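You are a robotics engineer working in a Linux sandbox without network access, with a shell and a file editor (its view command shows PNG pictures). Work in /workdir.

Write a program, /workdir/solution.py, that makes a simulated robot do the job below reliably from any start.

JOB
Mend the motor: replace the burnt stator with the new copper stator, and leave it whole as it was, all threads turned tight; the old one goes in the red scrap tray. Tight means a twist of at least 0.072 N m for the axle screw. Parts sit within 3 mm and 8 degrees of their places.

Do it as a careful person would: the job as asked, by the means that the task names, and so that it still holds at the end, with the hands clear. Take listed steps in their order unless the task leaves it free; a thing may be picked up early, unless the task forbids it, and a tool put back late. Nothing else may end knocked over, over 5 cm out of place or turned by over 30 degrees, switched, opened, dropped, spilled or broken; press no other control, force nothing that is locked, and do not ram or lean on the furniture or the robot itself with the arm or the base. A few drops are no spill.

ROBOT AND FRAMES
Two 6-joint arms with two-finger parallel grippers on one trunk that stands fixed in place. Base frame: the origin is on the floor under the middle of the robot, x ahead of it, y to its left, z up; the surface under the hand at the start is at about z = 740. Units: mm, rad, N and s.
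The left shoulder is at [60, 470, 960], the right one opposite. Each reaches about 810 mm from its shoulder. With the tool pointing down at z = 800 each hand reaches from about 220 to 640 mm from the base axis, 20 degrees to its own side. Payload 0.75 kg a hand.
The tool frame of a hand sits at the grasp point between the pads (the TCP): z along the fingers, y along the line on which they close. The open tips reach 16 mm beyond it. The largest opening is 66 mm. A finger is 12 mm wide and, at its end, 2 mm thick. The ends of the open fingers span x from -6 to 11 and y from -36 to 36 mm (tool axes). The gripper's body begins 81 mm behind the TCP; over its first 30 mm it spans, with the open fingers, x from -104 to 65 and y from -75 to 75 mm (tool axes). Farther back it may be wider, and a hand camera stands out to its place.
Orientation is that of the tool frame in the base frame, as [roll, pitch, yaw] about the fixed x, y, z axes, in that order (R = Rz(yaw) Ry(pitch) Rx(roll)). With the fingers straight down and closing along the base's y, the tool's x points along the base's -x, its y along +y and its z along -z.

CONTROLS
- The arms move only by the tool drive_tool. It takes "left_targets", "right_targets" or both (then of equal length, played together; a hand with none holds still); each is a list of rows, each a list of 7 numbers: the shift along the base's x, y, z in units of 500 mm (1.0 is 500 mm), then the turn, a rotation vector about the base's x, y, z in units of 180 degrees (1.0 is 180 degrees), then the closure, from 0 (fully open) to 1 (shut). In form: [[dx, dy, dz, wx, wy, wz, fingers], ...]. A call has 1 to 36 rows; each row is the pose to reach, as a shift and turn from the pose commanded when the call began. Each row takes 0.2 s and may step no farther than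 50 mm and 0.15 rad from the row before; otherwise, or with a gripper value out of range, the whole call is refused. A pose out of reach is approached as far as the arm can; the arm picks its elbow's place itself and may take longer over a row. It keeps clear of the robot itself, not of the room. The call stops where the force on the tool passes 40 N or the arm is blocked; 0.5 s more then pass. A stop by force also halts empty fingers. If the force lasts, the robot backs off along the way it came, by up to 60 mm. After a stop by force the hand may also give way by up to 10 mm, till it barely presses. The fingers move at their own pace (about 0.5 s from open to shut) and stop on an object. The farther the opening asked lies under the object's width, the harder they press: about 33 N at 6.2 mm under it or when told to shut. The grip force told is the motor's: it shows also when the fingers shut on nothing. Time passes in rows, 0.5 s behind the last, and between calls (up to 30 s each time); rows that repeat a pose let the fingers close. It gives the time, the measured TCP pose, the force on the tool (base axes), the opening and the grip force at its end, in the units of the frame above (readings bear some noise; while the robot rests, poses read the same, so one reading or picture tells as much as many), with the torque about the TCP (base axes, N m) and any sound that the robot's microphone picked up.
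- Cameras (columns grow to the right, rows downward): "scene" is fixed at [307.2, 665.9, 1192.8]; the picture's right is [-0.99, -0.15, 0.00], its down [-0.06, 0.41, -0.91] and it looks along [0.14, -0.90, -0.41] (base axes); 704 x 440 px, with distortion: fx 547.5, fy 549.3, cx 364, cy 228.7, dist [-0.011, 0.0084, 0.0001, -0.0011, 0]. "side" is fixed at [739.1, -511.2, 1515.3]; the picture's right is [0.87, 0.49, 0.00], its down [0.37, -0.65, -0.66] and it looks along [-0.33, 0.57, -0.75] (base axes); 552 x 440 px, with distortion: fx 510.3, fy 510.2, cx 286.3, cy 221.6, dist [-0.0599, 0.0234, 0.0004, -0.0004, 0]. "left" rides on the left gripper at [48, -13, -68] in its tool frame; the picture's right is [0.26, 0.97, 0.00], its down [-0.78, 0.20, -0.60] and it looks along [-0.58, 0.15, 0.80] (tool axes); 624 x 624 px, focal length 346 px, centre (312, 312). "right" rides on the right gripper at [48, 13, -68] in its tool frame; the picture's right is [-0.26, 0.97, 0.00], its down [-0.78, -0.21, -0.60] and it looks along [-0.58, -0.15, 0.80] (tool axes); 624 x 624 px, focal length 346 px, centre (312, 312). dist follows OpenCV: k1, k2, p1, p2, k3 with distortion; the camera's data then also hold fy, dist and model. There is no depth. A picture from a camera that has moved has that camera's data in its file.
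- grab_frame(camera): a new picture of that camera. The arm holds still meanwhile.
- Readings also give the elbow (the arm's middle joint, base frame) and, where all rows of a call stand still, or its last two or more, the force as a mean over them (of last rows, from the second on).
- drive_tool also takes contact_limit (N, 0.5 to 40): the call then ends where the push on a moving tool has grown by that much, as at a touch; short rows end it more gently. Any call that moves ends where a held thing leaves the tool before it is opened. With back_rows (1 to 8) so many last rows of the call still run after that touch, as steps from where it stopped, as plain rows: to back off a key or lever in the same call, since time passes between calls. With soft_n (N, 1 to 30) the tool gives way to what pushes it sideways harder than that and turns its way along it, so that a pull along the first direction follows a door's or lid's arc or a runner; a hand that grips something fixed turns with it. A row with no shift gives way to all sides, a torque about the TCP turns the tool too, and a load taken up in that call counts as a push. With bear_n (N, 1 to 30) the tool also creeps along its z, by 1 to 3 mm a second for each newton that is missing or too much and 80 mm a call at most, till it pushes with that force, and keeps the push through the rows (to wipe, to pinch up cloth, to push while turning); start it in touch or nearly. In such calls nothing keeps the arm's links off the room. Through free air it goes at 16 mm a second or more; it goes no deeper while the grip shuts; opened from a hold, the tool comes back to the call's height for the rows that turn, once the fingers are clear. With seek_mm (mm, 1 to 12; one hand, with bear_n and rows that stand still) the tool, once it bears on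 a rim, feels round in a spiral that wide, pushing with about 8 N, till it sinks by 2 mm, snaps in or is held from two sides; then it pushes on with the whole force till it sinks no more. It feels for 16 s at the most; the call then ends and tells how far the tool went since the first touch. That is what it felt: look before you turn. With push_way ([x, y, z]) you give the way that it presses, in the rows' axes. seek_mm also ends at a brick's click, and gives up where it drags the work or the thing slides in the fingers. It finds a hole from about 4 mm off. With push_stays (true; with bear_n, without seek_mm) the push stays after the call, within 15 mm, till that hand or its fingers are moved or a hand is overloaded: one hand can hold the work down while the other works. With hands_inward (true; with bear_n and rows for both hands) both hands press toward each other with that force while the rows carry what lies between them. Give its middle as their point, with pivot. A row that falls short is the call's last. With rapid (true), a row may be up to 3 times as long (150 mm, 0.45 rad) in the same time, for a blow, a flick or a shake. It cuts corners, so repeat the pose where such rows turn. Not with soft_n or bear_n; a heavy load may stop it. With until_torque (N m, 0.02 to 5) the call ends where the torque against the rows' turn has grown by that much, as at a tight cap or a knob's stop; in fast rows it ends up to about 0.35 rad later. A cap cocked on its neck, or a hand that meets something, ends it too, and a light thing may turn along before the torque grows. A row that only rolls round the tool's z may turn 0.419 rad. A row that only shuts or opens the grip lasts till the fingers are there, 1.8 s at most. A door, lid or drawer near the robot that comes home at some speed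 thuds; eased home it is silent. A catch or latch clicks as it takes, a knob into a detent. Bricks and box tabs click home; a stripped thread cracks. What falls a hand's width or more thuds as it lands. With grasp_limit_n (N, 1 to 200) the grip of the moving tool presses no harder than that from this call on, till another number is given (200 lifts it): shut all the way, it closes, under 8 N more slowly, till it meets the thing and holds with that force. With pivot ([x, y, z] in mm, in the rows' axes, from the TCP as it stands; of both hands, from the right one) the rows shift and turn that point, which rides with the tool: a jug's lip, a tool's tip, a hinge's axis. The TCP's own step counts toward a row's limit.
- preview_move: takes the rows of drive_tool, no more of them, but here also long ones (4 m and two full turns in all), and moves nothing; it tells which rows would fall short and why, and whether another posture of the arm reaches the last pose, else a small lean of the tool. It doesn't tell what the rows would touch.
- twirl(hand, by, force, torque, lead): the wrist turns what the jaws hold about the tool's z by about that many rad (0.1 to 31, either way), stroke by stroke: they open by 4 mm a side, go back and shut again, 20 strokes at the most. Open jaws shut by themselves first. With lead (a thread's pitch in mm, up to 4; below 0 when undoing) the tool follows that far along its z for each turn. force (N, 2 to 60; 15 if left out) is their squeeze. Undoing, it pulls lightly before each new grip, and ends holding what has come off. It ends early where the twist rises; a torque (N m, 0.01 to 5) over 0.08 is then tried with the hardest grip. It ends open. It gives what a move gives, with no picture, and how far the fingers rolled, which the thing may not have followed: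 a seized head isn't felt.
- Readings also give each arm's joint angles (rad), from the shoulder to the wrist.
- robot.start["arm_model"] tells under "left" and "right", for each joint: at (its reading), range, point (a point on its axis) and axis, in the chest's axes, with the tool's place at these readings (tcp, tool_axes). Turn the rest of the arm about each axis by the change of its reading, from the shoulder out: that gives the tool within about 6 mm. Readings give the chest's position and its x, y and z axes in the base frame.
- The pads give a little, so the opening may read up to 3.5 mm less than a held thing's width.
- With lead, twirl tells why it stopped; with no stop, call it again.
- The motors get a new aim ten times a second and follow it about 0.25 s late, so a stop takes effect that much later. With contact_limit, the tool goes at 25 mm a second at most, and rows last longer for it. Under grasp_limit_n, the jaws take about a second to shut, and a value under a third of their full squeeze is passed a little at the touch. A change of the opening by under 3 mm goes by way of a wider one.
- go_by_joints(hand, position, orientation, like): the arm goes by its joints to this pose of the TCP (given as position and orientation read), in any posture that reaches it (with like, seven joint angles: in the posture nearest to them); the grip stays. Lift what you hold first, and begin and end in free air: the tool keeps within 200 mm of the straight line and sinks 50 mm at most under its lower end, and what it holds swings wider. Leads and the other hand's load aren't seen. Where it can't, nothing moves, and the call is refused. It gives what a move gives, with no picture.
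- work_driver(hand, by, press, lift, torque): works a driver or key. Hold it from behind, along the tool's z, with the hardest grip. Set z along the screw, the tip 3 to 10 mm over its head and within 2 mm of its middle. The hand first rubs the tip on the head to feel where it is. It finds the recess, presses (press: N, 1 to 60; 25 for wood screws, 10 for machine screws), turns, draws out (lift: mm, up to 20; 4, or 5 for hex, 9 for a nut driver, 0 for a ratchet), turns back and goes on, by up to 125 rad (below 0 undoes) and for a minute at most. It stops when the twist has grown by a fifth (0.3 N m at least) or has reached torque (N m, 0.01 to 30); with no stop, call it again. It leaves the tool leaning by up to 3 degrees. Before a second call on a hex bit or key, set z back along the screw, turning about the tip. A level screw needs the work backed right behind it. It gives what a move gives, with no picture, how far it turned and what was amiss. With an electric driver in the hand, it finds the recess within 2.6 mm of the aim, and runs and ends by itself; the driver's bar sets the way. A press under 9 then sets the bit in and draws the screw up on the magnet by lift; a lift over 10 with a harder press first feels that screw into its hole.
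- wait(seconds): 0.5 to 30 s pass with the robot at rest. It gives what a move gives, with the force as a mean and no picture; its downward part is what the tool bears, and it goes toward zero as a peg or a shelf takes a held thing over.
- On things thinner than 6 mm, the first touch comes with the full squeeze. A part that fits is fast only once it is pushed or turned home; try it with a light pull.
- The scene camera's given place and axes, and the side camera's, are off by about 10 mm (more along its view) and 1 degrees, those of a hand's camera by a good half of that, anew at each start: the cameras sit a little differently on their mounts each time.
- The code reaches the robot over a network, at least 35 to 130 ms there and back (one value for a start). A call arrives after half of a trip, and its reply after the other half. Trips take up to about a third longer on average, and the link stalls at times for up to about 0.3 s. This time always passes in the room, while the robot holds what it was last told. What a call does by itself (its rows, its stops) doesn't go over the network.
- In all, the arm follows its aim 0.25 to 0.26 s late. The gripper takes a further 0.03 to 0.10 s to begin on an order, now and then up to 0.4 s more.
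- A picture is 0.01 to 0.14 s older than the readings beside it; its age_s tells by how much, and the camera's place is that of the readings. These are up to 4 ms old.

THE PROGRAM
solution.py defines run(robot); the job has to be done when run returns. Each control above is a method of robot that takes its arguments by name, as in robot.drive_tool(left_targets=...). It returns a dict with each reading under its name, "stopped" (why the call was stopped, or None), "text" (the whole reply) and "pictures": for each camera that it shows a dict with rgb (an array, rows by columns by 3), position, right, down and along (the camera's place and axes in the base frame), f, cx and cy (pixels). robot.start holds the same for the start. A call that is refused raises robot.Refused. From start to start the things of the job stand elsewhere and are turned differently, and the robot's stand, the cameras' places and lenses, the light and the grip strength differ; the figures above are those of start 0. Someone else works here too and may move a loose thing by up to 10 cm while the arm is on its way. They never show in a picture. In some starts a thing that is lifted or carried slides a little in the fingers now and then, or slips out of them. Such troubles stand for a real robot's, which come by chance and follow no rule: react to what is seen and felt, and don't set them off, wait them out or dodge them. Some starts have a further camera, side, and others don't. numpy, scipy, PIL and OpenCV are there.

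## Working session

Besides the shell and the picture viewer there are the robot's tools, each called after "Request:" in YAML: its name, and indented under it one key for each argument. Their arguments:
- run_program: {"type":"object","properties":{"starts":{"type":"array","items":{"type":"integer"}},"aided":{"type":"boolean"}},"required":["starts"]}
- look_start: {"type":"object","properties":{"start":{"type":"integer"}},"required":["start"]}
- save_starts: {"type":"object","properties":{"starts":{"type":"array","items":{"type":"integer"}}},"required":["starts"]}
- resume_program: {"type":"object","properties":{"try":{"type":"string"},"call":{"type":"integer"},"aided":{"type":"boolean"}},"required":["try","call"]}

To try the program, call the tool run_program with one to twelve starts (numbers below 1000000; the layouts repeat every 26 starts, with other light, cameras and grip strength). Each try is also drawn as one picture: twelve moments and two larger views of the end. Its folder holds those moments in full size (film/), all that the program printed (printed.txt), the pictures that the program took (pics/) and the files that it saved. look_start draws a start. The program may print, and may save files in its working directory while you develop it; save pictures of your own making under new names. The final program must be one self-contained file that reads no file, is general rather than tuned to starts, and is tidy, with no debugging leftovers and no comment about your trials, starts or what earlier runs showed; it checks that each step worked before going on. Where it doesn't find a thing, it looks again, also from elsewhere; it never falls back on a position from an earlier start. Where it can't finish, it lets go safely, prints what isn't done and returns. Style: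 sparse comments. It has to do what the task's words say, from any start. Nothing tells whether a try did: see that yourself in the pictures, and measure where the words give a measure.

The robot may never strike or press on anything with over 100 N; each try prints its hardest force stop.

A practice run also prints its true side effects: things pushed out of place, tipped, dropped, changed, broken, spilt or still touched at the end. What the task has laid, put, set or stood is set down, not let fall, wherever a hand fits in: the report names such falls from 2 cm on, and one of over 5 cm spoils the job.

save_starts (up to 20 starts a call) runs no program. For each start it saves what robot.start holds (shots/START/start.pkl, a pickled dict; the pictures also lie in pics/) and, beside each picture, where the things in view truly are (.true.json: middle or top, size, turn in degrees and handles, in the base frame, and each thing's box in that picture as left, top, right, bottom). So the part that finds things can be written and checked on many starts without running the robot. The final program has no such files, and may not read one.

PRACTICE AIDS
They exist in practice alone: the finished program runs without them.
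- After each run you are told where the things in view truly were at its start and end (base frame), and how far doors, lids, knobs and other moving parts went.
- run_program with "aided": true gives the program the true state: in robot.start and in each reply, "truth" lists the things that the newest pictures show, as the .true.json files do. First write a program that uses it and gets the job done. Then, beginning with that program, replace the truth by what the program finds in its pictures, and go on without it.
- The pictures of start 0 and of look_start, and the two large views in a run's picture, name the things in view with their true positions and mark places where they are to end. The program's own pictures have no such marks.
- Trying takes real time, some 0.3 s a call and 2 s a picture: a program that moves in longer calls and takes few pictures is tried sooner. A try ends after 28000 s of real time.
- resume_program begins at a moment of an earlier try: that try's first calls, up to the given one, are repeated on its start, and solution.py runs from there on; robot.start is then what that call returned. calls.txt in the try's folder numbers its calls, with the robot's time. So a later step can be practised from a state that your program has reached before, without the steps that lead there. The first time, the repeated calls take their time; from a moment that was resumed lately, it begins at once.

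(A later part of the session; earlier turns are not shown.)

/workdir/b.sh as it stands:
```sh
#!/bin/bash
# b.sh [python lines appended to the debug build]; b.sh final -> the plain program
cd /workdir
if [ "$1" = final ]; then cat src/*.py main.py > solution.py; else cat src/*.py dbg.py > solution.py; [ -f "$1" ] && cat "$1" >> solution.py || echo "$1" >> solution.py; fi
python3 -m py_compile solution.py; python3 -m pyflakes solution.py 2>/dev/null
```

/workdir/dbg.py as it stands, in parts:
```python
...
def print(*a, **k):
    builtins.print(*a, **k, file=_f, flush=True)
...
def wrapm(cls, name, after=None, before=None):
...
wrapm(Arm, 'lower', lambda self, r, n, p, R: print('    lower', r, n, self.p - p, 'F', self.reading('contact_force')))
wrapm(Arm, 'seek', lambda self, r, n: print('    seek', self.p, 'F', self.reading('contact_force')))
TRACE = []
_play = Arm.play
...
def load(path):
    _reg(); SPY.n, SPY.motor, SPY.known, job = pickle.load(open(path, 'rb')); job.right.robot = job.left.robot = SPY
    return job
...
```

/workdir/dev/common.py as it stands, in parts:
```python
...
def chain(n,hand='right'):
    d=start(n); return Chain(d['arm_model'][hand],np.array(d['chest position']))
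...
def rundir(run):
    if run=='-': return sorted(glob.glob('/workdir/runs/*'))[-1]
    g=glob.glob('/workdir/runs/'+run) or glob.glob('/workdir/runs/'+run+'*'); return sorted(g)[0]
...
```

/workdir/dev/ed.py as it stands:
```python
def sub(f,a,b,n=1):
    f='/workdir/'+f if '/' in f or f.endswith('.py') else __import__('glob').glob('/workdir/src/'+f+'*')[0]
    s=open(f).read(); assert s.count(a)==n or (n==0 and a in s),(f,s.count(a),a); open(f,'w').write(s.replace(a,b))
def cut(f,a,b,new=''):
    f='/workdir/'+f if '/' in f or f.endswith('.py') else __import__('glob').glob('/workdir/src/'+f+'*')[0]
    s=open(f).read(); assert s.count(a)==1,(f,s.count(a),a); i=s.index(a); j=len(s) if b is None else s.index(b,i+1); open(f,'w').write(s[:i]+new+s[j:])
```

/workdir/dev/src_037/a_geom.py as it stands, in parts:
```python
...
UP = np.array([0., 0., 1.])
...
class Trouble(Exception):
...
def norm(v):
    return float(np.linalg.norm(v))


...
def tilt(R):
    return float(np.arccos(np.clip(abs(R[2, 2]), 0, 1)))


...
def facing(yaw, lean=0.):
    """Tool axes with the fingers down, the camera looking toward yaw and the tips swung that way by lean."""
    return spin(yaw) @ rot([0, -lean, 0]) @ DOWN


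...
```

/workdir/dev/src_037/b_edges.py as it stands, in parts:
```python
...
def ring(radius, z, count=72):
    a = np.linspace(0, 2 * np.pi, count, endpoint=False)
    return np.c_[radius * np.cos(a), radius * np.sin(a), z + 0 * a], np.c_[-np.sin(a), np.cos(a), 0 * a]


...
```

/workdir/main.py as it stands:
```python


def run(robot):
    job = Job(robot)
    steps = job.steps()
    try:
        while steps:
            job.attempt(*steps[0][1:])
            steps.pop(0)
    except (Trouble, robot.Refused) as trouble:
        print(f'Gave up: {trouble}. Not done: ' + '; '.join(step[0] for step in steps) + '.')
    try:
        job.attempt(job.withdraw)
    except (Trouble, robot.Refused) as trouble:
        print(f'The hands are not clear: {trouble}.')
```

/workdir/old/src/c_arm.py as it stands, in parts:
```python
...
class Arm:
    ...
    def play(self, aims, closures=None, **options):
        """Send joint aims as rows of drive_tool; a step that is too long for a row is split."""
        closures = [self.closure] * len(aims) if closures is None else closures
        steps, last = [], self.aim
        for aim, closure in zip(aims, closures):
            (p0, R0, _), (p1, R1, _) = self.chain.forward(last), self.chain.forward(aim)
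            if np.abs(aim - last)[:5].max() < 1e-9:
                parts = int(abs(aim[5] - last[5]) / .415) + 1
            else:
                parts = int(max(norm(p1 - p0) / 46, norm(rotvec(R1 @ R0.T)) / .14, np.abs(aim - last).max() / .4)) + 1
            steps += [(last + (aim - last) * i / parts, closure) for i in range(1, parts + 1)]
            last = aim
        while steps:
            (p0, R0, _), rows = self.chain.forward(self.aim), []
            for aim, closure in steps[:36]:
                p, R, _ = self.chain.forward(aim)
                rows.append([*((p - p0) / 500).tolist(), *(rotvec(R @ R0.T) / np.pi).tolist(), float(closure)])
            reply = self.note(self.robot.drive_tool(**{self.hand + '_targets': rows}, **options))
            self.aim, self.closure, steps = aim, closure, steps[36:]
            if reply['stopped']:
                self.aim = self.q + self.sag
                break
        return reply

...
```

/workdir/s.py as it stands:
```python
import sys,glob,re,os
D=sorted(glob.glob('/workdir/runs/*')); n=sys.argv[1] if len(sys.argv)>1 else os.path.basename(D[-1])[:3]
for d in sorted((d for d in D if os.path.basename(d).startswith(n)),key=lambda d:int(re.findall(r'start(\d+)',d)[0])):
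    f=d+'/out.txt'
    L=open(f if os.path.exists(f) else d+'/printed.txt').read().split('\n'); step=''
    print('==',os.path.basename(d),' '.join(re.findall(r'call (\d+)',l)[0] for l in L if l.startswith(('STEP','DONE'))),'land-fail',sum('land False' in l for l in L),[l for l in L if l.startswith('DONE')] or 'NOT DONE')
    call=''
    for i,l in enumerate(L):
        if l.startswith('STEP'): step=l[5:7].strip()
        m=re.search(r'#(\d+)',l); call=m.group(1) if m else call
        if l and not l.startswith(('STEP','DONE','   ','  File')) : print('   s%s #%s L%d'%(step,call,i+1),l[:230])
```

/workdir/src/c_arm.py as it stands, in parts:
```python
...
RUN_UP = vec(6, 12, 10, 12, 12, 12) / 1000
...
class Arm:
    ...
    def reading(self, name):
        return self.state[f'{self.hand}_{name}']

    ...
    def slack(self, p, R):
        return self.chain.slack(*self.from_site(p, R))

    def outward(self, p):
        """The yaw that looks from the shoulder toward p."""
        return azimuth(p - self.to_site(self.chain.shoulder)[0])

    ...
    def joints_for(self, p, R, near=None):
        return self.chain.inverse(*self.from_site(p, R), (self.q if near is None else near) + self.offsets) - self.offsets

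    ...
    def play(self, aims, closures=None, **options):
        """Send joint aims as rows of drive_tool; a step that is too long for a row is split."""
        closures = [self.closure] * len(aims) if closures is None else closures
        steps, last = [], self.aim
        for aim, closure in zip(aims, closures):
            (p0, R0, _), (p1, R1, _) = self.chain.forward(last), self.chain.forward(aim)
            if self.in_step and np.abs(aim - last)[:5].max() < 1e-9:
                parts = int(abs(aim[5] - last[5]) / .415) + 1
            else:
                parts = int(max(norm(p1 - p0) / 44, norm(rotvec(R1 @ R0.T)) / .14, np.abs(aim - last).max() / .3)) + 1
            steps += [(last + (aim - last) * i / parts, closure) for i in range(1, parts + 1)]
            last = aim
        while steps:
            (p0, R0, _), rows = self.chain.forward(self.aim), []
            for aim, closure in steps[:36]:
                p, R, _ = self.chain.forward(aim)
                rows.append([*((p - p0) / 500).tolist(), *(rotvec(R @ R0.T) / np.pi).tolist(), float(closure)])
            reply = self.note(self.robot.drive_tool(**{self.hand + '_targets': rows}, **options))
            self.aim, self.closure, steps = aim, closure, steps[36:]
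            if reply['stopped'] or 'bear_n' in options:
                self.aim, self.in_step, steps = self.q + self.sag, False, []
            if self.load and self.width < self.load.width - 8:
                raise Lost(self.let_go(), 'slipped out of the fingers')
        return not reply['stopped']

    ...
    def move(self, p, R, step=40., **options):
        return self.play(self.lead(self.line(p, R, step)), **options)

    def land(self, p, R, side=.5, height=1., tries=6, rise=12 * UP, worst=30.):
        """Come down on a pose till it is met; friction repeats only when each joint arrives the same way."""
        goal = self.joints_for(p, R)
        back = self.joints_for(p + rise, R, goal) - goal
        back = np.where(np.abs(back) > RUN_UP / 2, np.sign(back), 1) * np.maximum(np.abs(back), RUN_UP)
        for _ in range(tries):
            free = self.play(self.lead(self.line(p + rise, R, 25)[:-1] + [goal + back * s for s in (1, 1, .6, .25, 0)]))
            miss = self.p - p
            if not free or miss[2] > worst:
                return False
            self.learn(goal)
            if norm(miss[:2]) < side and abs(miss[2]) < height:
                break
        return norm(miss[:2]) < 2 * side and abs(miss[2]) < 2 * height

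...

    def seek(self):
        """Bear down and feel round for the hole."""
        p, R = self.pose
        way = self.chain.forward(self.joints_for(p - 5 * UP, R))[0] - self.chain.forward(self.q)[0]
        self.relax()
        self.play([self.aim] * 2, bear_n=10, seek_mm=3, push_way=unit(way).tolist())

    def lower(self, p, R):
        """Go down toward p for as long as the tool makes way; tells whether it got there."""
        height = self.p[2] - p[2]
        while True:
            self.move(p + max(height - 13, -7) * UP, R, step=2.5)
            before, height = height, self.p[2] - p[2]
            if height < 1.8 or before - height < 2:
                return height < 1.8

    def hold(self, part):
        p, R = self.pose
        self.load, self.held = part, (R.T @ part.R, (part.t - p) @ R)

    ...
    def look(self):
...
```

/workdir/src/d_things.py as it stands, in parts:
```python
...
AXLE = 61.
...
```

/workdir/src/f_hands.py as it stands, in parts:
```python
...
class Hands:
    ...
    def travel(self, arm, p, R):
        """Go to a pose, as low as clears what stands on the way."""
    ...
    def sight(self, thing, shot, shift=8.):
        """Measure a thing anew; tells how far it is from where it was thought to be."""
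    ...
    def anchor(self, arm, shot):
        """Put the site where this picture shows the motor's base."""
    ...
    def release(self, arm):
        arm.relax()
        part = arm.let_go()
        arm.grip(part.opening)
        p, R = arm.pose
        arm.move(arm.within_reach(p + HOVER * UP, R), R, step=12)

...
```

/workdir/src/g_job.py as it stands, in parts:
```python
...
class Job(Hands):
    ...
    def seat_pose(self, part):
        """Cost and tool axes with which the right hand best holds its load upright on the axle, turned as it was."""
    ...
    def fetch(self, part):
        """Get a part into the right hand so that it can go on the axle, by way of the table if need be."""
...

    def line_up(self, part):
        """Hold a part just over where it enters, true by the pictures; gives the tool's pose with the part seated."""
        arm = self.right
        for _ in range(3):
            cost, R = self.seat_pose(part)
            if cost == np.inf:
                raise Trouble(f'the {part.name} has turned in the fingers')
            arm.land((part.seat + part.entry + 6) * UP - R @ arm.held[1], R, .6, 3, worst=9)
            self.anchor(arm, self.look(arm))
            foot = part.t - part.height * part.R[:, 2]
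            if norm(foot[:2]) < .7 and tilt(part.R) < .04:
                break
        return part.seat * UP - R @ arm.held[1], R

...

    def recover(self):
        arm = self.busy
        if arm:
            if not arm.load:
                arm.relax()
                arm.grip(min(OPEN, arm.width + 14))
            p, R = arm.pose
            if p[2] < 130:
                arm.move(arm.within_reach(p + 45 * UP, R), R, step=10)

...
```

```bash
cd /workdir && python3 - <<'E'
exec(open('/workdir/dev/ed.py').read())
cut('c',"    def seek(self):","    def hold(self, part):",'''    def lower(self, p, R):
        """Go straight down toward p for as long as the tool makes way; tells whether it got there."""
        height = self.p[2] - p[2]
        while True:
            self.move(p + max(height - 9, -6) * UP, R, step=2.5)
            before, height = height, self.p[2] - p[2]
            if height < 1.8 or before - height < 1.5 or norm((self.p - p)[:2]) > 3.5:
                return height < 1.8

''')
sub('c',"np.where(np.abs(back) > RUN_UP / 2, np.sign(back), 1)","np.where(np.abs(back) > .001, np.sign(back), 1)")
sub('c',"if reply['stopped'] or 'bear_n' in options:","if reply['stopped']:")
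cut('g',"    def line_up(self, part):","    def recover(self):",'''    def line_up(self, part, aim):
        """Hold a part just over where it enters, true by the pictures; gives the tool's pose with the part seated."""
        arm = self.right
        for _ in range(3):
            cost, R = self.seat_pose(part)
            if cost == np.inf:
                raise Trouble(f'the {part.name} has turned in the fingers')
            arm.land(aim + (part.seat + part.entry + 4) * UP - R @ arm.held[1], R, .6, 2, worst=9)
            self.anchor(arm, self.look(arm))
            foot = part.t - part.height * part.R[:, 2] - aim
            if norm(foot[:2]) < .7 and tilt(part.R) < .04:
                break
        return aim + part.seat * UP - R @ arm.held[1], R

    def put_on(self, part):
        arm = self.right
        if part.mounted and arm.load is not part:
            return
        self.fetch(part)
        R = self.seat_pose(part)[1]
        self.travel(arm, (AXLE + part.height + 18) * UP - R @ arm.held[1], R)
        self.anchor(arm, self.look(arm))
        for aim in np.vstack([np.zeros((3, 3)), ring(.6, 0, 4)[0]]):
            p, R = self.line_up(part, aim)
            if arm.lower(p, R):
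                self.anchor(arm, self.look(arm))
                if part.mounted:
                    break
            arm.move(p + (part.entry + 14) * UP, R, step=6)
        else:
            raise Trouble(f"the {part.name} doesn't go on the axle")
        self.release(arm)
        self.sight(part, arm.look(), 4)
        if not part.mounted:
            raise Trouble(f"the {part.name} doesn't sit on the axle")

''')
sub('dbg.py',"""wrapm(Arm, 'seek', lambda self, r, n: print('    seek', self.p, 'F', self.reading('contact_force')))
""","")
E
./b.sh ""
```

```text
(no output)
```

Request:
run_program:
  starts: [3,4,5,7,8,9,10,11,12,13,15,16]
  aided: true

```text
start 3: the program ran to its end; ended at 733 s after 396 calls; force stops 0; side effects: none; picture: runs/040_start3/film.png
truly, at the start (base frame, mm): copper stator middle [378.0, -125.0, 759.0], turned 11.0 degrees; ball bearing middle [415.0, -150.0, 798.0], turned -90.0 degrees; rotor bell middle [415.0, -150.0, 792.0], turned -90.0 degrees; brass cup washer middle [415.0, -150.0, 812.0], turned -90.0 degrees; axle screw middle [415.0, -150.0, 811.0], turned -90.0 degrees; burnt stator middle [415.0, -150.0, 784.0], turned -90.0 degrees; scrap top [321.0, -13.0, 744.0], turned -86.0 degrees; yellow screwdriver middle [366.0, -374.0, 824.0], turned -128.0 degrees; screwdriver holder middle [379.0, -358.0, 768.0], turned -128.0 degrees; red scrap tray middle [321.0, -13.0, 756.0], turned -86.0 degrees; stator holder middle [430.0, 65.0, 749.0], turned -90.0 degrees; motor leaflet middle [674.0, -211.0, 873.0], turned -97.0 degrees
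truly, at the end (base frame, mm): copper stator middle [415.0, -150.0, 784.0], turned 60.0 degrees; ball bearing middle [415.0, -150.0, 798.0], turned -150.0 degrees; rotor bell middle [415.0, -150.0, 792.0], turned -90.0 degrees; brass cup washer middle [415.0, -151.0, 812.0], turned -90.0 degrees; axle screw middle [415.0, -150.0, 811.0], turned 27.0 degrees; burnt stator middle [321.0, -13.0, 752.0], turned -88.0 degrees; scrap top [321.0, -12.0, 744.0], turned -86.0 degrees; yellow screwdriver middle [366.0, -374.0, 824.0], turned -128.0 degrees; screwdriver holder middle [379.0, -358.0, 768.0], turned -128.0 degrees

start 4: the program ran to its end; ended at 639 s after 338 calls; force stops 0; side effects: none; picture: runs/040_start4/film.png
truly, at the start (base frame, mm): copper stator middle [389.0, -235.0, 749.0], turned -105.0 degrees; rotor bell middle [515.0, -200.0, 792.0], turned -90.0 degrees; brass cup washer middle [515.0, -200.0, 812.0], turned -90.0 degrees; scrap top [396.0, 90.0, 744.0], turned -111.0 degrees; yellow screwdriver middle [495.0, -416.0, 824.0], turned -123.0 degrees; screwdriver holder middle [506.0, -399.0, 768.0], turned -123.0 degrees; red scrap tray middle [396.0, 90.0, 756.0], turned -111.0 degrees; stator holder middle [530.0, 15.0, 749.0], turned -90.0 degrees; motor leaflet middle [760.0, -281.0, 873.0], turned -74.0 degrees
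truly, at the end (base frame, mm): copper stator middle [515.0, -201.0, 784.0], turned -120.0 degrees; rotor bell middle [515.0, -200.0, 792.0], turned -90.0 degrees; brass cup washer middle [514.0, -200.0, 812.0], turned -90.0 degrees; axle screw middle [515.0, -200.0, 811.0], turned -151.0 degrees; burnt stator middle [392.0, 77.0, 752.0], turned -89.0 degrees; scrap top [396.0, 90.0, 744.0], turned -111.0 degrees; yellow screwdriver middle [495.0, -416.0, 824.0], turned -123.0 degrees; screwdriver holder middle [506.0, -399.0, 768.0], turned -123.0 degrees; red scrap tray middle [396.0, 90.0, 756.0], turned -111.0 degrees

start 5: the program ran to its end; ended at 986 s after 580 calls; force stops 0; side effects: none; picture: runs/040_start5/film.png
truly, at the start (base frame, mm): copper stator middle [475.0, -102.0, 759.0], turned -109.0 degrees; ball bearing middle [515.0, -100.0, 798.0], turned -90.0 degrees; rotor bell middle [515.0, -100.0, 792.0], turned -90.0 degrees; brass cup washer middle [515.0, -100.0, 812.0], turned -90.0 degrees; axle screw middle [515.0, -100.0, 811.0], turned -90.0 degrees; burnt stator middle [515.0, -100.0, 784.0], turned -90.0 degrees; scrap top [381.0, 55.0, 744.0], turned -81.0 degrees; yellow screwdriver middle [440.0, -221.0, 824.0], turned -54.0 degrees; screwdriver holder middle [428.0, -205.0, 768.0], turned -54.0 degrees; red scrap tray middle [381.0, 55.0, 756.0], turned -81.0 degrees; stator holder middle [530.0, 115.0, 749.0], turned -90.0 degrees
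truly, at the end (base frame, mm): copper stator middle [515.0, -100.0, 784.0], turned -30.0 degrees; ball bearing middle [515.0, -100.0, 798.0], turned 32.0 degrees; rotor bell middle [400.0, -79.0, 756.0], turned -90.0 degrees; brass cup washer middle [400.0, -78.0, 776.0], turned -95.0 degrees; axle screw middle [401.0, -78.0, 774.0], turned 23.0 degrees; burnt stator middle [373.0, 44.0, 752.0], turned -90.0 degrees; scrap top [381.0, 55.0, 744.0], turned -81.0 degrees; screwdriver holder middle [428.0, -205.0, 768.0], turned -54.0 degrees; red scrap tray middle [381.0, 55.0, 756.0], turned -81.0 degrees; yellow screwdriver middle [440.0, -221.0, 824.0], turned -54.0 degrees; stator holder middle [530.0, 115.0, 749.0], turned -90.0 degrees; motor leaflet middle [761.0, -26.0, 873.0], turned -106.0 degrees

start 7: the program ran to its end; ended at 696 s after 361 calls; force stops 0; side effects: none; picture: runs/040_start7/film.png
truly, at the start (base frame, mm): copper stator middle [399.0, -210.0, 749.0], turned 122.0 degrees; ball bearing middle [465.0, -150.0, 798.0], turned -90.0 degrees; rotor bell middle [465.0, -150.0, 792.0], turned -90.0 degrees; brass cup washer middle [465.0, -150.0, 812.0], turned -90.0 degrees; axle screw middle [465.0, -150.0, 811.0], turned -90.0 degrees; burnt stator middle [465.0, -150.0, 784.0], turned -90.0 degrees; scrap top [364.0, 79.0, 744.0], turned -71.0 degrees; yellow screwdriver middle [532.0, -371.0, 824.0], turned -72.0 degrees; red scrap tray middle [364.0, 79.0, 756.0], turned -71.0 degrees; screwdriver holder middle [526.0, -352.0, 768.0], turned -72.0 degrees; stator holder middle [480.0, 65.0, 749.0], turned -90.0 degrees; motor leaflet middle [724.0, -210.0, 873.0], turned -80.0 degrees
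truly, at the end (base frame, mm): copper stator middle [465.0, -150.0, 784.0], turned 121.0 degrees; ball bearing middle [465.0, -150.0, 798.0], turned -105.0 degrees; rotor bell middle [466.0, -150.0, 792.0], turned -90.0 degrees; brass cup washer middle [464.0, -150.0, 812.0], turned -91.0 degrees; axle screw middle [465.0, -150.0, 811.0], turned 50.0 degrees; burnt stator middle [359.0, 70.0, 752.0], turned -87.0 degrees; scrap top [364.0, 79.0, 744.0], turned -71.0 degrees; yellow screwdriver middle [532.0, -371.0, 824.0], turned -72.0 degrees; screwdriver holder middle [526.0, -352.0, 768.0], turned -72.0 degrees; red scrap tray middle [364.0, 79.0, 756.0], turned -71.0 degrees

start 8: the program ran to its end; ended at 688 s after 358 calls; force stops 0; side effects: none; picture: runs/040_start8/film.png
truly, at the start (base frame, mm): copper stator middle [567.0, -31.0, 755.0], turned 7.0 degrees; ball bearing middle [565.0, -200.0, 798.0], turned -90.0 degrees; rotor bell middle [565.0, -200.0, 792.0], turned -90.0 degrees; brass cup washer middle [565.0, -200.0, 812.0], turned -90.0 degrees; axle screw middle [565.0, -200.0, 811.0], turned -90.0 degrees; burnt stator middle [565.0, -200.0, 784.0], turned -90.0 degrees; scrap top [450.0, -39.0, 744.0], turned -104.0 degrees; red scrap tray middle [450.0, -39.0, 756.0], turned -104.0 degrees; yellow screwdriver middle [576.0, -375.0, 824.0], turned -91.0 degrees; stator holder middle [587.0, 19.0, 749.0], turned -79.0 degrees; screwdriver holder middle [576.0, -355.0, 768.0], turned -91.0 degrees; motor leaflet middle [740.0, -70.0, 873.0], turned -90.0 degrees
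truly, at the end (base frame, mm): copper stator middle [565.0, -200.0, 784.0], turned 60.0 degrees; ball bearing middle [565.0, -200.0, 798.0], turned -92.0 degrees; rotor bell middle [566.0, -200.0, 792.0], turned -90.0 degrees; brass cup washer middle [565.0, -200.0, 812.0], turned -121.0 degrees; axle screw middle [565.0, -200.0, 811.0], turned 27.0 degrees; burnt stator middle [455.0, -39.0, 752.0], turned -88.0 degrees; scrap top [450.0, -39.0, 744.0], turned -104.0 degrees; yellow screwdriver middle [576.0, -375.0, 824.0], turned -91.0 degrees; screwdriver holder middle [576.0, -355.0, 768.0], turned -91.0 degrees

start 9: the program ran to its end; ended at 790 s after 435 calls; force stops 0; side effects: none; picture: runs/040_start9/film.png
truly, at the start (base frame, mm): copper stator middle [328.0, -88.0, 749.0], turned -114.0 degrees; rotor bell middle [465.0, -100.0, 792.0], turned -90.0 degrees; brass cup washer middle [465.0, -100.0, 812.0], turned -90.0 degrees; axle screw middle [465.0, -100.0, 811.0], turned -90.0 degrees; burnt stator middle [465.0, -100.0, 784.0], turned -90.0 degrees; scrap top [318.0, 121.0, 744.0], turned -87.0 degrees; red scrap tray middle [318.0, 121.0, 756.0], turned -87.0 degrees; yellow screwdriver middle [461.0, -319.0, 824.0], turned -90.0 degrees; stator holder middle [480.0, 115.0, 749.0], turned -90.0 degrees; screwdriver holder middle [461.0, -299.0, 768.0], turned -90.0 degrees
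truly, at the end (base frame, mm): copper stator middle [465.0, -99.0, 784.0], turned -120.0 degrees; ball bearing middle [465.0, -100.0, 798.0], turned -91.0 degrees; rotor bell middle [465.0, -100.0, 792.0], turned -90.0 degrees; brass cup washer middle [465.0, -99.0, 812.0], turned 6.0 degrees; axle screw middle [465.0, -100.0, 811.0], turned 36.0 degrees; burnt stator middle [326.0, 112.0, 752.0], turned -58.0 degrees; scrap top [318.0, 121.0, 744.0], turned -87.0 degrees; yellow screwdriver middle [461.0, -319.0, 824.0], turned -90.0 degrees; screwdriver holder middle [461.0, -299.0, 768.0], turned -90.0 degrees; red scrap tray middle [318.0, 121.0, 756.0], turned -87.0 degrees; stator holder middle [480.0, 115.0, 749.0], turned -90.0 degrees

start 10: the simulator could not run this start; take another

start 11: the simulator could not run this start; take another

start 12: the program ran to its end; ended at 696 s after 343 calls; force stops 0; side effects: none; picture: runs/040_start12/film.png
truly, at the start (base frame, mm): copper stator middle [403.0, -77.0, 754.0], turned 91.0 degrees; ball bearing middle [465.0, -100.0, 798.0], turned -90.0 degrees; rotor bell middle [465.0, -100.0, 792.0], turned -90.0 degrees; brass cup washer middle [465.0, -100.0, 812.0], turned -90.0 degrees; axle screw middle [465.0, -100.0, 811.0], turned -90.0 degrees; burnt stator middle [465.0, -100.0, 784.0], turned -90.0 degrees; scrap top [335.0, 96.0, 744.0], turned -77.0 degrees; red scrap tray middle [335.0, 96.0, 756.0], turned -77.0 degrees; yellow screwdriver middle [558.0, -278.0, 824.0], turned -82.0 degrees; stator holder middle [480.0, 115.0, 749.0], turned -90.0 degrees; screwdriver holder middle [555.0, -258.0, 768.0], turned -82.0 degrees
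truly, at the end (base frame, mm): copper stator middle [465.0, -100.0, 784.0], turned 90.0 degrees; ball bearing middle [465.0, -100.0, 798.0], turned -91.0 degrees; rotor bell middle [466.0, -100.0, 792.0], turned -90.0 degrees; brass cup washer middle [465.0, -100.0, 812.0], turned -157.0 degrees; axle screw middle [465.0, -100.0, 811.0], turned 24.0 degrees; burnt stator middle [335.0, 84.0, 752.0], turned -90.0 degrees; scrap top [335.0, 96.0, 744.0], turned -77.0 degrees; yellow screwdriver middle [558.0, -278.0, 824.0], turned -82.0 degrees; screwdriver holder middle [555.0, -258.0, 768.0], turned -82.0 degrees; red scrap tray middle [335.0, 96.0, 756.0], turned -77.0 degrees; stator holder middle [480.0, 115.0, 749.0], turned -90.0 degrees

start 13: the simulator could not run this start; take another

start 15: the program did not end by itself; ended at 43 s after 34 calls; force stops 0; side effects: none; picture: runs/040_start15/film.png
truly, at the start (base frame, mm): copper stator middle [355.0, 87.0, 749.0], turned 31.0 degrees; ball bearing middle [465.0, -50.0, 798.0], turned -90.0 degrees; rotor bell middle [465.0, -50.0, 792.0], turned -90.0 degrees; brass cup washer middle [465.0, -50.0, 812.0], turned -90.0 degrees; axle screw middle [465.0, -50.0, 811.0], turned -90.0 degrees; burnt stator middle [465.0, -50.0, 784.0], turned -90.0 degrees; scrap top [324.0, 247.0, 744.0], turned -113.0 degrees; yellow screwdriver middle [546.0, -246.0, 824.0], turned -95.0 degrees; red scrap tray middle [324.0, 247.0, 756.0], turned -113.0 degrees; stator holder middle [480.0, 165.0, 749.0], turned -90.0 degrees; screwdriver holder middle [547.0, -226.0, 768.0], turned -95.0 degrees; motor leaflet middle [737.0, 10.0, 873.0], turned -97.0 degrees
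truly, at the end (base frame, mm): copper stator middle [355.0, 87.0, 749.0], turned 31.0 degrees; ball bearing middle [465.0, -50.0, 798.0], turned -90.0 degrees; rotor bell middle [465.0, -50.0, 792.0], turned -90.0 degrees; brass cup washer middle [465.0, -50.0, 812.0], turned -90.0 degrees; axle screw middle [465.0, -50.0, 811.0], turned -90.0 degrees; scrap top [324.0, 247.0, 744.0], turned -113.0 degrees; stator holder middle [480.0, 165.0, 749.0], turned -90.0 degrees; red scrap tray middle [324.0, 247.0, 756.0], turned -113.0 degrees; yellow screwdriver middle [546.0, -246.0, 824.0], turned -95.0 degrees; motor leaflet middle [737.0, 10.0, 873.0], turned -97.0 degrees; screwdriver holder middle [547.0, -226.0, 768.0], turned -95.0 degrees

start 16: the program ran to its end; ended at 667 s after 362 calls; force stops 0; side effects: none; picture: runs/040_start16/film.png
truly, at the start (base frame, mm): copper stator middle [366.0, -80.0, 755.0], turned 167.0 degrees; ball bearing middle [465.0, -200.0, 798.0], turned -90.0 degrees; rotor bell middle [465.0, -200.0, 792.0], turned -90.0 degrees; brass cup washer middle [465.0, -200.0, 812.0], turned -90.0 degrees; axle screw middle [465.0, -200.0, 811.0], turned -90.0 degrees; burnt stator middle [465.0, -200.0, 784.0], turned -90.0 degrees; scrap top [342.0, 69.0, 744.0], turned -110.0 degrees; yellow screwdriver middle [531.0, -433.0, 824.0], turned -71.0 degrees; red scrap tray middle [342.0, 69.0, 756.0], turned -110.0 degrees; stator holder middle [414.0, -70.0, 749.0], turned -100.0 degrees; screwdriver holder middle [525.0, -414.0, 768.0], turned -71.0 degrees
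truly, at the end (base frame, mm): copper stator middle [465.0, -200.0, 784.0], turned -179.0 degrees; ball bearing middle [465.0, -200.0, 798.0], turned -96.0 degrees; rotor bell middle [465.0, -200.0, 792.0], turned -90.0 degrees; brass cup washer middle [464.0, -200.0, 812.0], turned -92.0 degrees; axle screw middle [465.0, -200.0, 811.0], turned 65.0 degrees; burnt stator middle [336.0, 61.0, 752.0], turned -90.0 degrees; scrap top [342.0, 69.0, 744.0], turned -110.0 degrees; yellow screwdriver middle [531.0, -433.0, 824.0], turned -71.0 degrees; screwdriver holder middle [525.0, -414.0, 768.0], turned -71.0 degrees; red scrap tray middle [342.0, 69.0, 756.0], turned -110.0 degrees
```

```bash
cd /workdir; python3 s.py | cut -c1-170 | head -90
```

```text
== 040_start3 0 34 37 94 120 141 163 255 281 318 392 396 land-fail 2 ['DONE call 396, 733 s, real 1806 s']
   s6 #220 L198 the copper stator doesn't sit on the axle; trying again
== 040_start4 0 34 37 97 119 142 166 206 235 257 334 338 land-fail 0 ['DONE call 338, 639 s, real 1582 s']
   s2 #52 L47   #52 92s drive_tool {} stopped in row 9 (right hand): the held thing left the tool; the commanded pose is now the measured one []
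   s9 #304 L313   #304 582s drive_tool {} stopped in row 12 (right hand): the held thing left the tool; the commanded pose is now the measured one []
   s9 #320 L328   #320 608s drive_tool {} stopped in row 7 (right hand): the held thing left the tool; the commanded pose is now the measured one []
== 040_start5 0 35 39 99 121 144 168 296 324 land-fail 3 NOT DONE
   s6 #271 L241 the copper stator doesn't go on the axle; trying again
   s8 #332 L306 the fingers don't get round the rotor bell; trying again
   s8 #351 L326 the rotor bell has turned in the fingers; trying again
   s8 #355 L335 the rotor bell has turned in the fingers; trying again
   s8 #423 L413 can't get a good hold of the rotor bell; trying again
   s8 #505 L502 can't get a good hold of the rotor bell; trying again
   s8 #580 L591 Traceback (most recent call last):
   s8 #580 L602 <run_path>.Trouble: can't get a good hold of the rotor bell
== 040_start7 0 34 37 85 107 130 158 189 232 268 357 361 land-fail 0 ['DONE call 361, 696 s, real 1657 s']
   s9 #320 L308   #320 624s drive_tool {} stopped in row 15 (right hand): the held thing left the tool; the commanded pose is now the measured one []
   s9 #335 L318   #335 652s drive_tool {} stopped in row 7 (right hand): the held thing left the tool; the commanded pose is now the measured one []
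== 040_start8 0 34 37 102 123 147 171 228 263 291 354 358 land-fail 1 ['DONE call 358, 688 s, real 1683 s']
== 040_start9 0 34 37 151 174 200 222 281 313 338 431 435 land-fail 2 ['DONE call 435, 790 s, real 1844 s']
   s6 #236 L204   #236 443s drive_tool {} stopped in row 4 (right hand): the held thing left the tool; the commanded pose is now the measured one []
   s6 #236 L205 the copper stator slipped out of the fingers; trying again
   s6 #236 L206   HUNT copper stator [-137.14    9.84   98.87]
== 040_start10 0 land-fail 0 NOT DONE
== 040_start11 0 land-fail 0 NOT DONE
== 040_start12 0 34 37 94 116 137 163 201 230 262 339 343 land-fail 1 ['DONE call 343, 696 s, real 1623 s']
== 040_start13 0 land-fail 0 NOT DONE
== 040_start15 0 land-fail 0 NOT DONE
== 040_start16 0 34 37 89 111 133 158 197 242 283 358 362 land-fail 3 ['DONE call 362, 667 s, real 1663 s']
```

```bash
cd /workdir && for s in 10 11 13 15; do echo "== $s"; ls runs/040_start$s; tail -3 runs/040_start$s/printed.txt; tail -2 runs/040_start$s/out.txt; tail -2 runs/040_start$s/calls.txt | cut -c1-200; done; free -m; cat /sys/fs/cgroup/memory.max /sys/fs/cgroup/memory.peak 2>/dev/null; cat /sys/fs/cgroup/memory.events; df -h /workdir | tail -1; du -sh runs
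```

```text
== 10
out.txt
pics
printed.txt
solution.py
state_0.pkl
    #20 travel right 1 [ -7.  -7. 120.] yaw 8 lean 0 miss [ 2. -2.  1.]
    cal right 0.96 159 [-0.15  0.1   1.15] site [ 467.51 -104.85  744.58] [ 0.    0.39  0.38 -1.89 -0.41  1.68]
== 11
out.txt
pics
printed.txt
solution.py
state_0.pkl
    cal right 0.99 170 [ 1.55 -0.65  0.49] site [ 510.77 -141.03  746.28] [ 0.01 -0.07  0.44  2.75 -0.64  0.51]
    #18 travel right 1 [-21. -14. 180.] yaw -34 lean 0 miss [-2. -1. -1.]
== 13
out.txt
pics
printed.txt
solution.py
state_0.pkl
    #20 travel right 1 [ -7.  -7. 120.] yaw 7 lean 0 miss [-0. -0.  0.]
    cal right 0.92 153 [-1.22 -0.59  0.59] site [ 472.42 -103.66  747.32] [ 0.09 -0.02  0.45 -1.36 -2.27  0.93]
== 15
calls.txt
film
film.png
out.txt
pics
printed.txt
solution.py
state_0.pkl
    #33 travel left 1 [-79. 103. 140.] yaw -53 lean 23 miss [-1.  0.  2.]
    cal left 1.00 143 [0.26 0.85 0.13] site [470.05 -41.55 748.28] [-0.    0.02  0.29 -3.06  1.31 -0.64]
33 43.0 s drive_tool
34 43.1 s grab_frame
               total        used        free      shared  buff/cache   available
Mem:            3987         412        3085          13         751        3574
Swap:              0           0           0
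/dev/vda        252G  4.9G   77G   7% /
3.4G	runstail: cannot open 'runs/040_start10/calls.txt' for reading: No such file or directory
tail: cannot open 'runs/040_start11/calls.txt' for reading: No such file or directory
tail: cannot open 'runs/040_start13/calls.txt' for reading: No such file or directory
cat: /sys/fs/cgroup/memory.events: No such file or directory
```

```bash
cd /workdir && sed -n '/STEP 8/,$p' runs/040_start5/out.txt | cut -c1-190 | head -64
```

```text
STEP 8 put on the rotor bell: call 324, 620 s, real 1546 s
    grasp right rotor bell [0.   0.52 0.  ]
    grasp left rotor bell [inf  0.  0.]
    grasp right rotor bell [0.   0.52 0.  ]
    #327 travel right 2 [  68. -171.   64.] yaw 30 lean 0 miss [-0. -1. -0.]
      #328 fit rotor bell m0.97 s0.96 n102 [  64.65 -173.39   21.75] d [-0.5  -1.13  0.64] [ 0.  -0.5] y-0.5 TRUE [  66. -172.    6.] y-90 t0 (0)
      land False 1 at [  67.26 -171.91   43.75] miss [ 6.1   2.56 12.15] [ 0.5 -1.7  0. ] sag [  0. -22.  -7.   0.   1.   0.]
      #330 fit rotor bell m0.97 s0.95 n100 [  64.85 -172.9    21.37] d [ 0.2   0.49 -0.38] [ 0.1 -0.5] y-0.5 TRUE [  66. -172.    6.] y-90 t0 (0)
      land False 1 at [  67.46 -171.42   19.37] miss [ 5.36 -0.1  10.  ] [ 0.5 -1.4 -0.4] sag [  0. -22.  -7.   0.   1.   0.]
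      #332 fit rotor bell m0.94 s0.86 n89 [  64.49 -172.89   21.71] d [-0.36  0.01  0.33] [-0.  -0.2] y-0.4 TRUE [  66. -172.    6.] y-90 t0 (0)
the fingers don't get round the rotor bell; trying again
    grasp right rotor bell [0.   0.52 0.  ]
    grasp left rotor bell [inf  0.  0.]
    grasp right rotor bell [0.   0.52 0.  ]
    #337 travel right 1 [  67. -171.   65.] yaw 30 lean 0 miss [-1. -0. -1.]
      #338 fit rotor bell m0.97 s0.95 n99 [  64.82 -173.22   21.48] d [ 0.34 -0.33 -0.23] [ 0.1 -0.4] y-0.4 TRUE [  66. -172.    6.] y-90 t0 (0)
      land True 1 at [  67.43 -171.74   43.48] miss [ 0.85 -1.35 -0.53] [-0.1 -0.  -0.1] sag [  1. -23.  -6.   1.   1.   0.]
      #340 fit rotor bell m0.95 s0.93 n95 [  64.66 -172.53   21.9 ] d [-0.17  0.69  0.43] [ 0.1 -0.4] y-0.5 TRUE [  66. -172.    6.] y-90 t0 (0)
      land True 4 at [  67.27 -171.05   19.9 ] miss [0.26 0.73 0.58] [-0.1 -0.4  0.3] sag [ -2. -15.  -5.   1.   5.   3.]
      #345 fit rotor bell m0.88 s0.85 n79 [  64.67 -172.96   21.58] d [ 0.02 -0.43 -0.33] [-0.3 -0.3] y-0.6 TRUE [  66. -172.    6.] y-90 t0 (0)
    #346 gripped [  67.1  -170.9    20.12] w 48.7
    lifted [  62.74 -174.92   27.86] w 48.7 held [ 3.13  0.   -1.45]
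      #348 fit rotor bell m0.87 s0.88 n68 [  59.87 -176.58   28.81] d [-0.18 -0.14 -0.59] [-0.1  0.4] y-0.9 TRUE [  61. -175.   15.] y-91 t1 (0)
      #348 fit rotor bell m0.87 s0.82 n63 [  59.84 -176.54   29.01] d [-0.03  0.04  0.2 ] [-0.5  0.9] y-0.5 TRUE [  61. -175.   15.] y-91 t1 (0)
      held [ 3.35  0.01 -1.06] [-0.2 -0.5] w 48.7
    #350 travel right 2 [ -3.   2. 110.] yaw 150 lean 1 miss [-4. -0. -2.]
      #351 fit rotor bell m0.96 s0.91 n71 [ -4.31  -0.27 109.02] d [-0.02  0.01 -0.11] [0.6 0.9] y120.0 TRUE [-4.  0. 94.] y30 t1 (0)
      #351 fit rotor bell m0.96 s0.92 n72 [ -4.32  -0.3  109.09] d [-0.01 -0.02  0.07] [0.5 0.6] y119.9 TRUE [-4.  0. 94.] y30 t1 (0)
      held [ 3.34  0.04 -1.02] [ 0.1 -1. ] w 48.7
      shift [ 0.34  1.19 -0.  ]
the rotor bell has turned in the fingers; trying again
      #353 fit rotor bell m0.95 s0.91 n71 [-12.17  -6.89 148.29] d [ 0.02  0.03 -0.07] [0.4 1.3] y120.1 TRUE [-12.  -6. 134.] y30 t1 (0)
      #353 fit rotor bell m0.95 s0.90 n70 [-12.18  -6.9  148.29] d [-0.01 -0.01  0.  ] [0.4 1.2] y120.1 TRUE [-12.  -6. 134.] y30 t1 (0)
      held [ 3.34  0.02 -0.95] [-0.  -1.2] w 48.7
    #354 travel right 1 [ -3.   2. 110.] yaw 150 lean 1 miss [-3. -3. -1.]
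      #355 fit rotor bell m0.95 s0.95 n72 [ -2.61  -3.42 110.19] d [-0.01 -0.02  0.03] [ 0.3 -0. ] y119.7 TRUE [-2. -2. 94.] y30 t1 (0)
      #355 fit rotor bell m0.95 s0.95 n73 [ -2.61  -3.41 110.18] d [ 0.    0.01 -0.01] [0.2 0. ] y119.8 TRUE [-2. -2. 94.] y30 t1 (0)
      held [ 3.33  0.04 -0.96] [ 0.1 -1.3] w 48.7
      shift [ 0.29  0.03 -0.  ]
the rotor bell has turned in the fingers; trying again
      #357 fit rotor bell m0.93 s0.88 n69 [-10.72 -10.56 148.33] d [ 0.02  0.01 -0.02] [-0.5  0.6] y119.9 TRUE [-10. -10. 133.] y30 t1 (0)
      #357 fit rotor bell m0.93 s0.88 n69 [-10.72 -10.56 148.33] d [-0. -0.  0.] [-0.5  0.6] y119.9 TRUE [-10. -10. 133.] y30 t1 (0)
      held [ 3.34  0.02 -0.95] [ 0.  -1.3] w 48.7
    spot right 0.55 [-116.   20.  -10.]
    #358 travel right 1 [-113.   22.   61.] yaw 30 lean 1 miss [-1. -1. -4.]
      #359 fit rotor bell m0.91 s0.96 n74 [-116.75   19.03   58.13] d [ 0.13 -0.01 -0.19] [0.1 0.2] y-0.4 TRUE [-115.   21.   43.] y-90 t1 (0)
      #359 fit rotor bell m0.91 s0.96 n74 [-116.75   19.04   58.13] d [0.   0.01 0.  ] [0.1 0.2] y-0.4 TRUE [-115.   21.   43.] y-90 t1 (0)
      held [ 3.23 -0.06 -0.76] [-0.1 -1.4] w 48.7
      land True 1 at [-113.26   21.62   31.22] miss [ 0.54  0.43 -0.62] [ 0.  -0.2 -0.2] sag [ -0. -23.  -6.   1.   2.  -3.]
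    #361 release at [-116.3    19.82   20.57] F [-0.4, 0.2, 14.3]
      #365 fit rotor bell m0.97 s0.98 n102 [-117.07   19.9    19.81] d [-0.67  0.07 -2.19] [ 0.2 -0.4] y-0.7 TRUE [-115.   22.    6.] y-90 t0 (0)
    grasp right rotor bell [0.   0.52 0.  ]
    grasp left rotor bell [1.34 5.24 0.3 ]
    grasp right rotor bell [0.   0.52 0.  ]
    #367 travel right 1 [-114.   21.   63.] yaw 29 lean 0 miss [ 0. -1. -1.]
      #368 fit rotor bell m0.96 s0.96 n99 [-116.47   19.99   21.15] d [0.6  0.09 1.34] [ 0.1 -0.3] y-0.4 TRUE [-115.   22.    6.] y-90 t0 (0)
      land True 1 at [-113.86   21.47   43.15] miss [-0.25 -0.93  0.01] [ 0.2 -0.1  0. ] sag [  0. -21. -10.   1.   6.  -2.]
      #370 fit rotor bell m0.94 s0.91 n93 [-116.88   20.07   21.16] d [-0.41  0.08  0.01] [-0.  -0.2] y-0.6 TRUE [-115.   22.    6.] y-90 t0 (0)
      land True 1 at [-114.27   21.54   19.16] miss [ 0.61 -0.6  -0.25] [-0.1 -0.1  0.1] sag [  0. -21. -10.   2.   6.  -2.]
      #372 fit rotor bell m0.89 s0.81 n78 [-116.72   19.94   21.16] d [ 0.16 -0.13  0.01] [-0.2 -0.3] y-0.4 TRUE [-115.   22.    6.] y-90 t0 (0)
    #373 gripped [-113.86   20.85   18.4 ] w 48.5
    lifted [-115.13   18.76   34.01] w 48.5 held [ 2.94  0.   -2.77]
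      #375 fit rotor bell m0.87 s0.94 n72 [-117.66   17.37   36.42] d [-0.    0.01 -0.41] [-0.8 -0. ] y-0.5 TRUE [-116.   19.   22.] y-90 t1 (0)
      #375 fit rotor bell m0.87 s0.86 n66 [-117.68   17.35   36.5 ] d [-0.02 -0.02  0.08] [-0.8  0.2] y-0.5 TRUE [-116.   19.   22.] y-90 t1 (0)
```

```bash
cd /workdir && cat > dev/ld.py <<'E'
exec(open('/workdir/dev/common.py').read())
import types
def state(run,i):
    m=types.ModuleType('<run_path>'); m.__dict__.update(globals()); sys.modules['<run_path>']=m
    return pickle.load(open(rundir(run)+'/state_%d.pkl'%i,'rb'))[3]
E
cat > dev/t15.py <<'E'
exec(open('/workdir/dev/ld.py').read())
for r in ('040_start5','038_start2','040_start8','040_start9','040_start3'):
    j=state(r,8); a=j.right
    print(r,a.site[1],np.degrees(a.offsets),a.chain.limits[:3].ravel(),'heading',np.degrees(j.heading))
    for z in (40,56,80,100,116,140):
        R=facing(j.heading); p=z*UP+3*R[:,0]*-1
        print('   ',z,'%.1f'%a.slack(p,R),a.joints_for(p,R)[:3], [round(float(a.slack(p,facing(a.outward(p),l))),1) for l in (-.02,.02,.05)])
E
python3 dev/t15.py; sed -n '/STEP 6/,/STEP 7/p' runs/040_start5/out.txt | grep -E "land|lower|again|travel" | cut -c1-150 | head -60
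```

```text
040_start5 [518.9  -88.58 747.26] [-0.03  0.17  0.02  3.01 -2.62 -1.09] [-3.05  3.05 -1.82  1.22  0.03  3.11] heading 29.999999999999996
    40 1.8 [0.69 1.2  0.46] [-2.2, 5.8, 11.7]
    56 2.4 [0.69 1.18 0.44] [-1.6, 6.4, 12.4]
    80 1.8 [0.69 1.18 0.37] [-2.2, 5.8, 11.7]
    100 -0.3 [0.69 1.21 0.3 ] [-4.2, 3.7, 9.7]
    116 -2.7 [0.69 1.26 0.3 ] [-6.7, 1.2, 7.1]
    140 -7.2 [0.69 1.18 0.3 ] [-11.1, -3.3, 2.6]
038_start2 [453.2  -33.44 748.32] [ 0.1   0.07 -0.15  4.98  0.11  5.64] [-3.05  3.05 -1.82  1.22  0.03  3.11] heading 59.99999999999999
    40 11.1 [0.84 1.11 0.64] [7.1, 15.1, 21.0]
    56 11.7 [0.84 1.09 0.62] [7.7, 15.7, 21.7]
    80 10.9 [0.84 1.07 0.59] [6.9, 14.9, 20.9]
    100 8.8 [0.84 1.06 0.54] [4.8, 12.7, 18.7]
    116 6.2 [0.84 1.06 0.48] [2.3, 10.2, 16.1]
    140 1.6 [0.84 1.09 0.34] [-2.3, 5.5, 11.4]
040_start8 [ 563.56 -194.57  747.87] [-0.03  0.21 -0.1   1.46  0.16  1.28] [-3.05  3.05 -1.82  1.22  0.03  3.11] heading 29.999999999999996
    40 24.8 [0.5  1.02 0.81] [20.8, 28.8, 34.7]
    56 25.4 [0.5 1.  0.8] [21.4, 29.4, 35.4]
    80 24.7 [0.5  0.97 0.77] [20.7, 28.7, 34.6]
    100 22.4 [0.5  0.95 0.74] [18.5, 26.4, 32.3]
    116 19.8 [0.5  0.94 0.71] [15.9, 23.8, 29.7]
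    140 15.1 [0.5  0.93 0.64] [11.2, 19.0, 24.9]
040_start9 [469.44 -99.   746.39] [-0.01 -0.09  0.68  0.11 -2.16 -3.63] [-3.05  3.05 -1.82  1.22  0.03  3.11] heading 29.999999999999996
    40 46.0 [0.74 0.93 1.  ] [42.0, 49.9, 55.9]
    56 46.7 [0.74 0.9  0.99] [42.8, 50.7, 56.7]
    80 46.0 [0.74 0.87 0.97] [42.0, 50.0, 56.0]
    100 43.7 [0.74 0.84 0.95] [39.8, 47.7, 53.6]
    116 41.0 [0.74 0.83 0.92] [37.1, 45.0, 50.9]
    140 36.2 [0.74 0.81 0.88] [32.3, 40.1, 46.0]
040_start3 [ 410.96 -143.21  749.23] [-0.01 -0.11 -0.15  2.21  0.56  1.37] [-3.05  3.05 -1.82  1.22  0.03  3.11] heading 29.999999999999996
    40 119.0 [0.75 0.68 1.49] [115.0, 122.9, 128.9]
    56 119.8 [0.75 0.65 1.49] [115.8, 123.8, 129.8]
    80 118.4 [0.75 0.61 1.47] [114.5, 122.4, 128.4]
    100 115.2 [0.75 0.57 1.45] [111.3, 119.2, 125.1]
    116 112.1 [0.75 0.55 1.43] [108.2, 116.0, 121.9]
    140 106.4 [0.75 0.52 1.4 ] [102.6, 110.3, 116.1]
    #171 travel right 3 [-70. -28.  98.] yaw 41 lean 0 miss [-0. -0. -1.]
    #176 travel right 2 [-37.  -2.  64.] yaw 10 lean 0 miss [ 1. -1.  1.]
      land True 1 at [-37.06  -1.82  43.49] miss [ 1.28 -1.61 -0.2 ] [ 0.1 -0.2 -0.1] sag [  2. -20. -11.   1.   5.   1.]
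      land True 4 at [-37.27  -1.2   19.24] miss [-0.07  0.87  0.79] [-0.2 -0.1  0.1] sag [  0. -22.  -7.   2.   3.   1.]
    #190 travel right 2 [-2.  3. 99.] yaw 120 lean 0 miss [-3. -3. -1.]
      land True 4 at [-2.77  1.63 84.38] miss [ 0.1   0.52 -1.49] [-0.1  0.2 -0.1] sag [  1. -15. -18.   0.  10.  -2.]
      land True 6 at [-2.13  1.09 85.5 ] miss [0.49 0.84 2.3 ] [0.  0.  0.3] sag [  1. -24. -11.   1.   2.   1.]
      land True 4 at [-2.23  1.09 85.34] miss [-0.15 -0.36 -0.05] [-0.   0.1  0.1] sag [  1. -25. -13.   1.   2.   2.]
    lower False 1 [ 3.49  0.44 39.73] F [8.5, 6.6, 0.2]
      land False 6 at [-1.37  2.07 85.35] miss [-0.61  1.13  0.31] [-0.  -0.  -0.1] sag [  1. -26. -13.   1.   3.   2.]
      land True 1 at [-2.79  1.69 84.28] miss [-0.28  0.3   1.4 ] [ 0.2 -0.3 -0.1] sag [  0. -23. -17.   1.   6.   1.]
      land True 1 at [-1.35  2.12 85.28] miss [0.53 0.11 1.23] [ 0.  -0.3  0. ] sag [  0. -23. -18.   2.   6.   1.]
    lower False 3 [ 2.53  1.43 35.98] F [-4.9, -3.3, 8.9]
      land True 1 at [-2.85  1.74 84.16] miss [-0.32  0.01 -1.93] [-0.2  0.2 -0.2] sag [  0. -24. -16.   2.   5.   0.]
      land True 6 at [-1.38  2.1  85.25] miss [-0.28 -0.18  1.05] [-0.   0.1 -0.1] sag [  0. -20. -20.   2.   7.  -0.]
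    lower False 1 [ 2.32  1.45 41.35] F [7.6, 7.5, 0.3]
      land True 5 at [-0.76  2.15 85.28] miss [-0.2  -0.32 -0.14] [ 0.1  0.1 -0. ] sag [  1. -20. -17.   1.   5.  -1.]
    lower False 2 [ 2.66  0.73 34.92] F [4.5, 3.7, 13.0]
      land True 6 at [-1.36  2.76 85.26] miss [-1.1   0.42 -1.47] [-0.1  0.1  0.1] sag [  1. -23. -13.   2.   3.  -1.]
      land True 2 at [-1.43  2.77 85.13] miss [ 0.35  0.48 -1.25] [0.1 0.  0.1] sag [  1. -22. -15.   1.   6.  -0.]
    lower False 2 [ 1.88  0.85 34.93] F [0.4, 0.8, 13.0]
      land True 2 at [-2.05  2.21 85.04] miss [ 0.25 -0.3  -1.41] [-0.2 -0.  -0.1] sag [  1. -23. -12.   1.   5.  -1.]
      land True 4 at [-2.06  2.25 84.99] miss [-0.36  0.04  0.22] [ 0.1 -0.1  0.2] sag [  1. -20. -21.   2.  10.  -1.]
    lower False 2 [ 0.33  0.29 34.08] F [-16.0, -12.7, 10.6]
      land True 1 at [-1.45  1.64 85.  ] miss [0.09 0.01 1.38] [ 0.3  0.  -0.1] sag [  1. -19. -22.   1.  11.  -1.]
    lower False 2 [-0.26 -0.12 34.3 ] F [2.4, 3.1, 14.7]
the copper stator doesn't go on the axle; trying again
    #277 travel right 1 [-0.  3. 99.] yaw 89 lean 1 miss [-2. -1.  3.]
      land True 1 at [-1.46  2.31 84.8 ] miss [-0.28  0.01  1.63] [ 0.1 -0.1 -0.2] sag [  1. -18. -24.   1.  11.  -2.]
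      land True 6 at [-0.15  2.64 84.91] miss [-0.1  -0.33 -1.61] [ 0.1  0.1 -0.3] sag [  2. -21. -20.   1.   8.   0.]
    lower True 4 [-0.17 -0.57 -1.01] F [-1.3, -0.3, 2.7]
```

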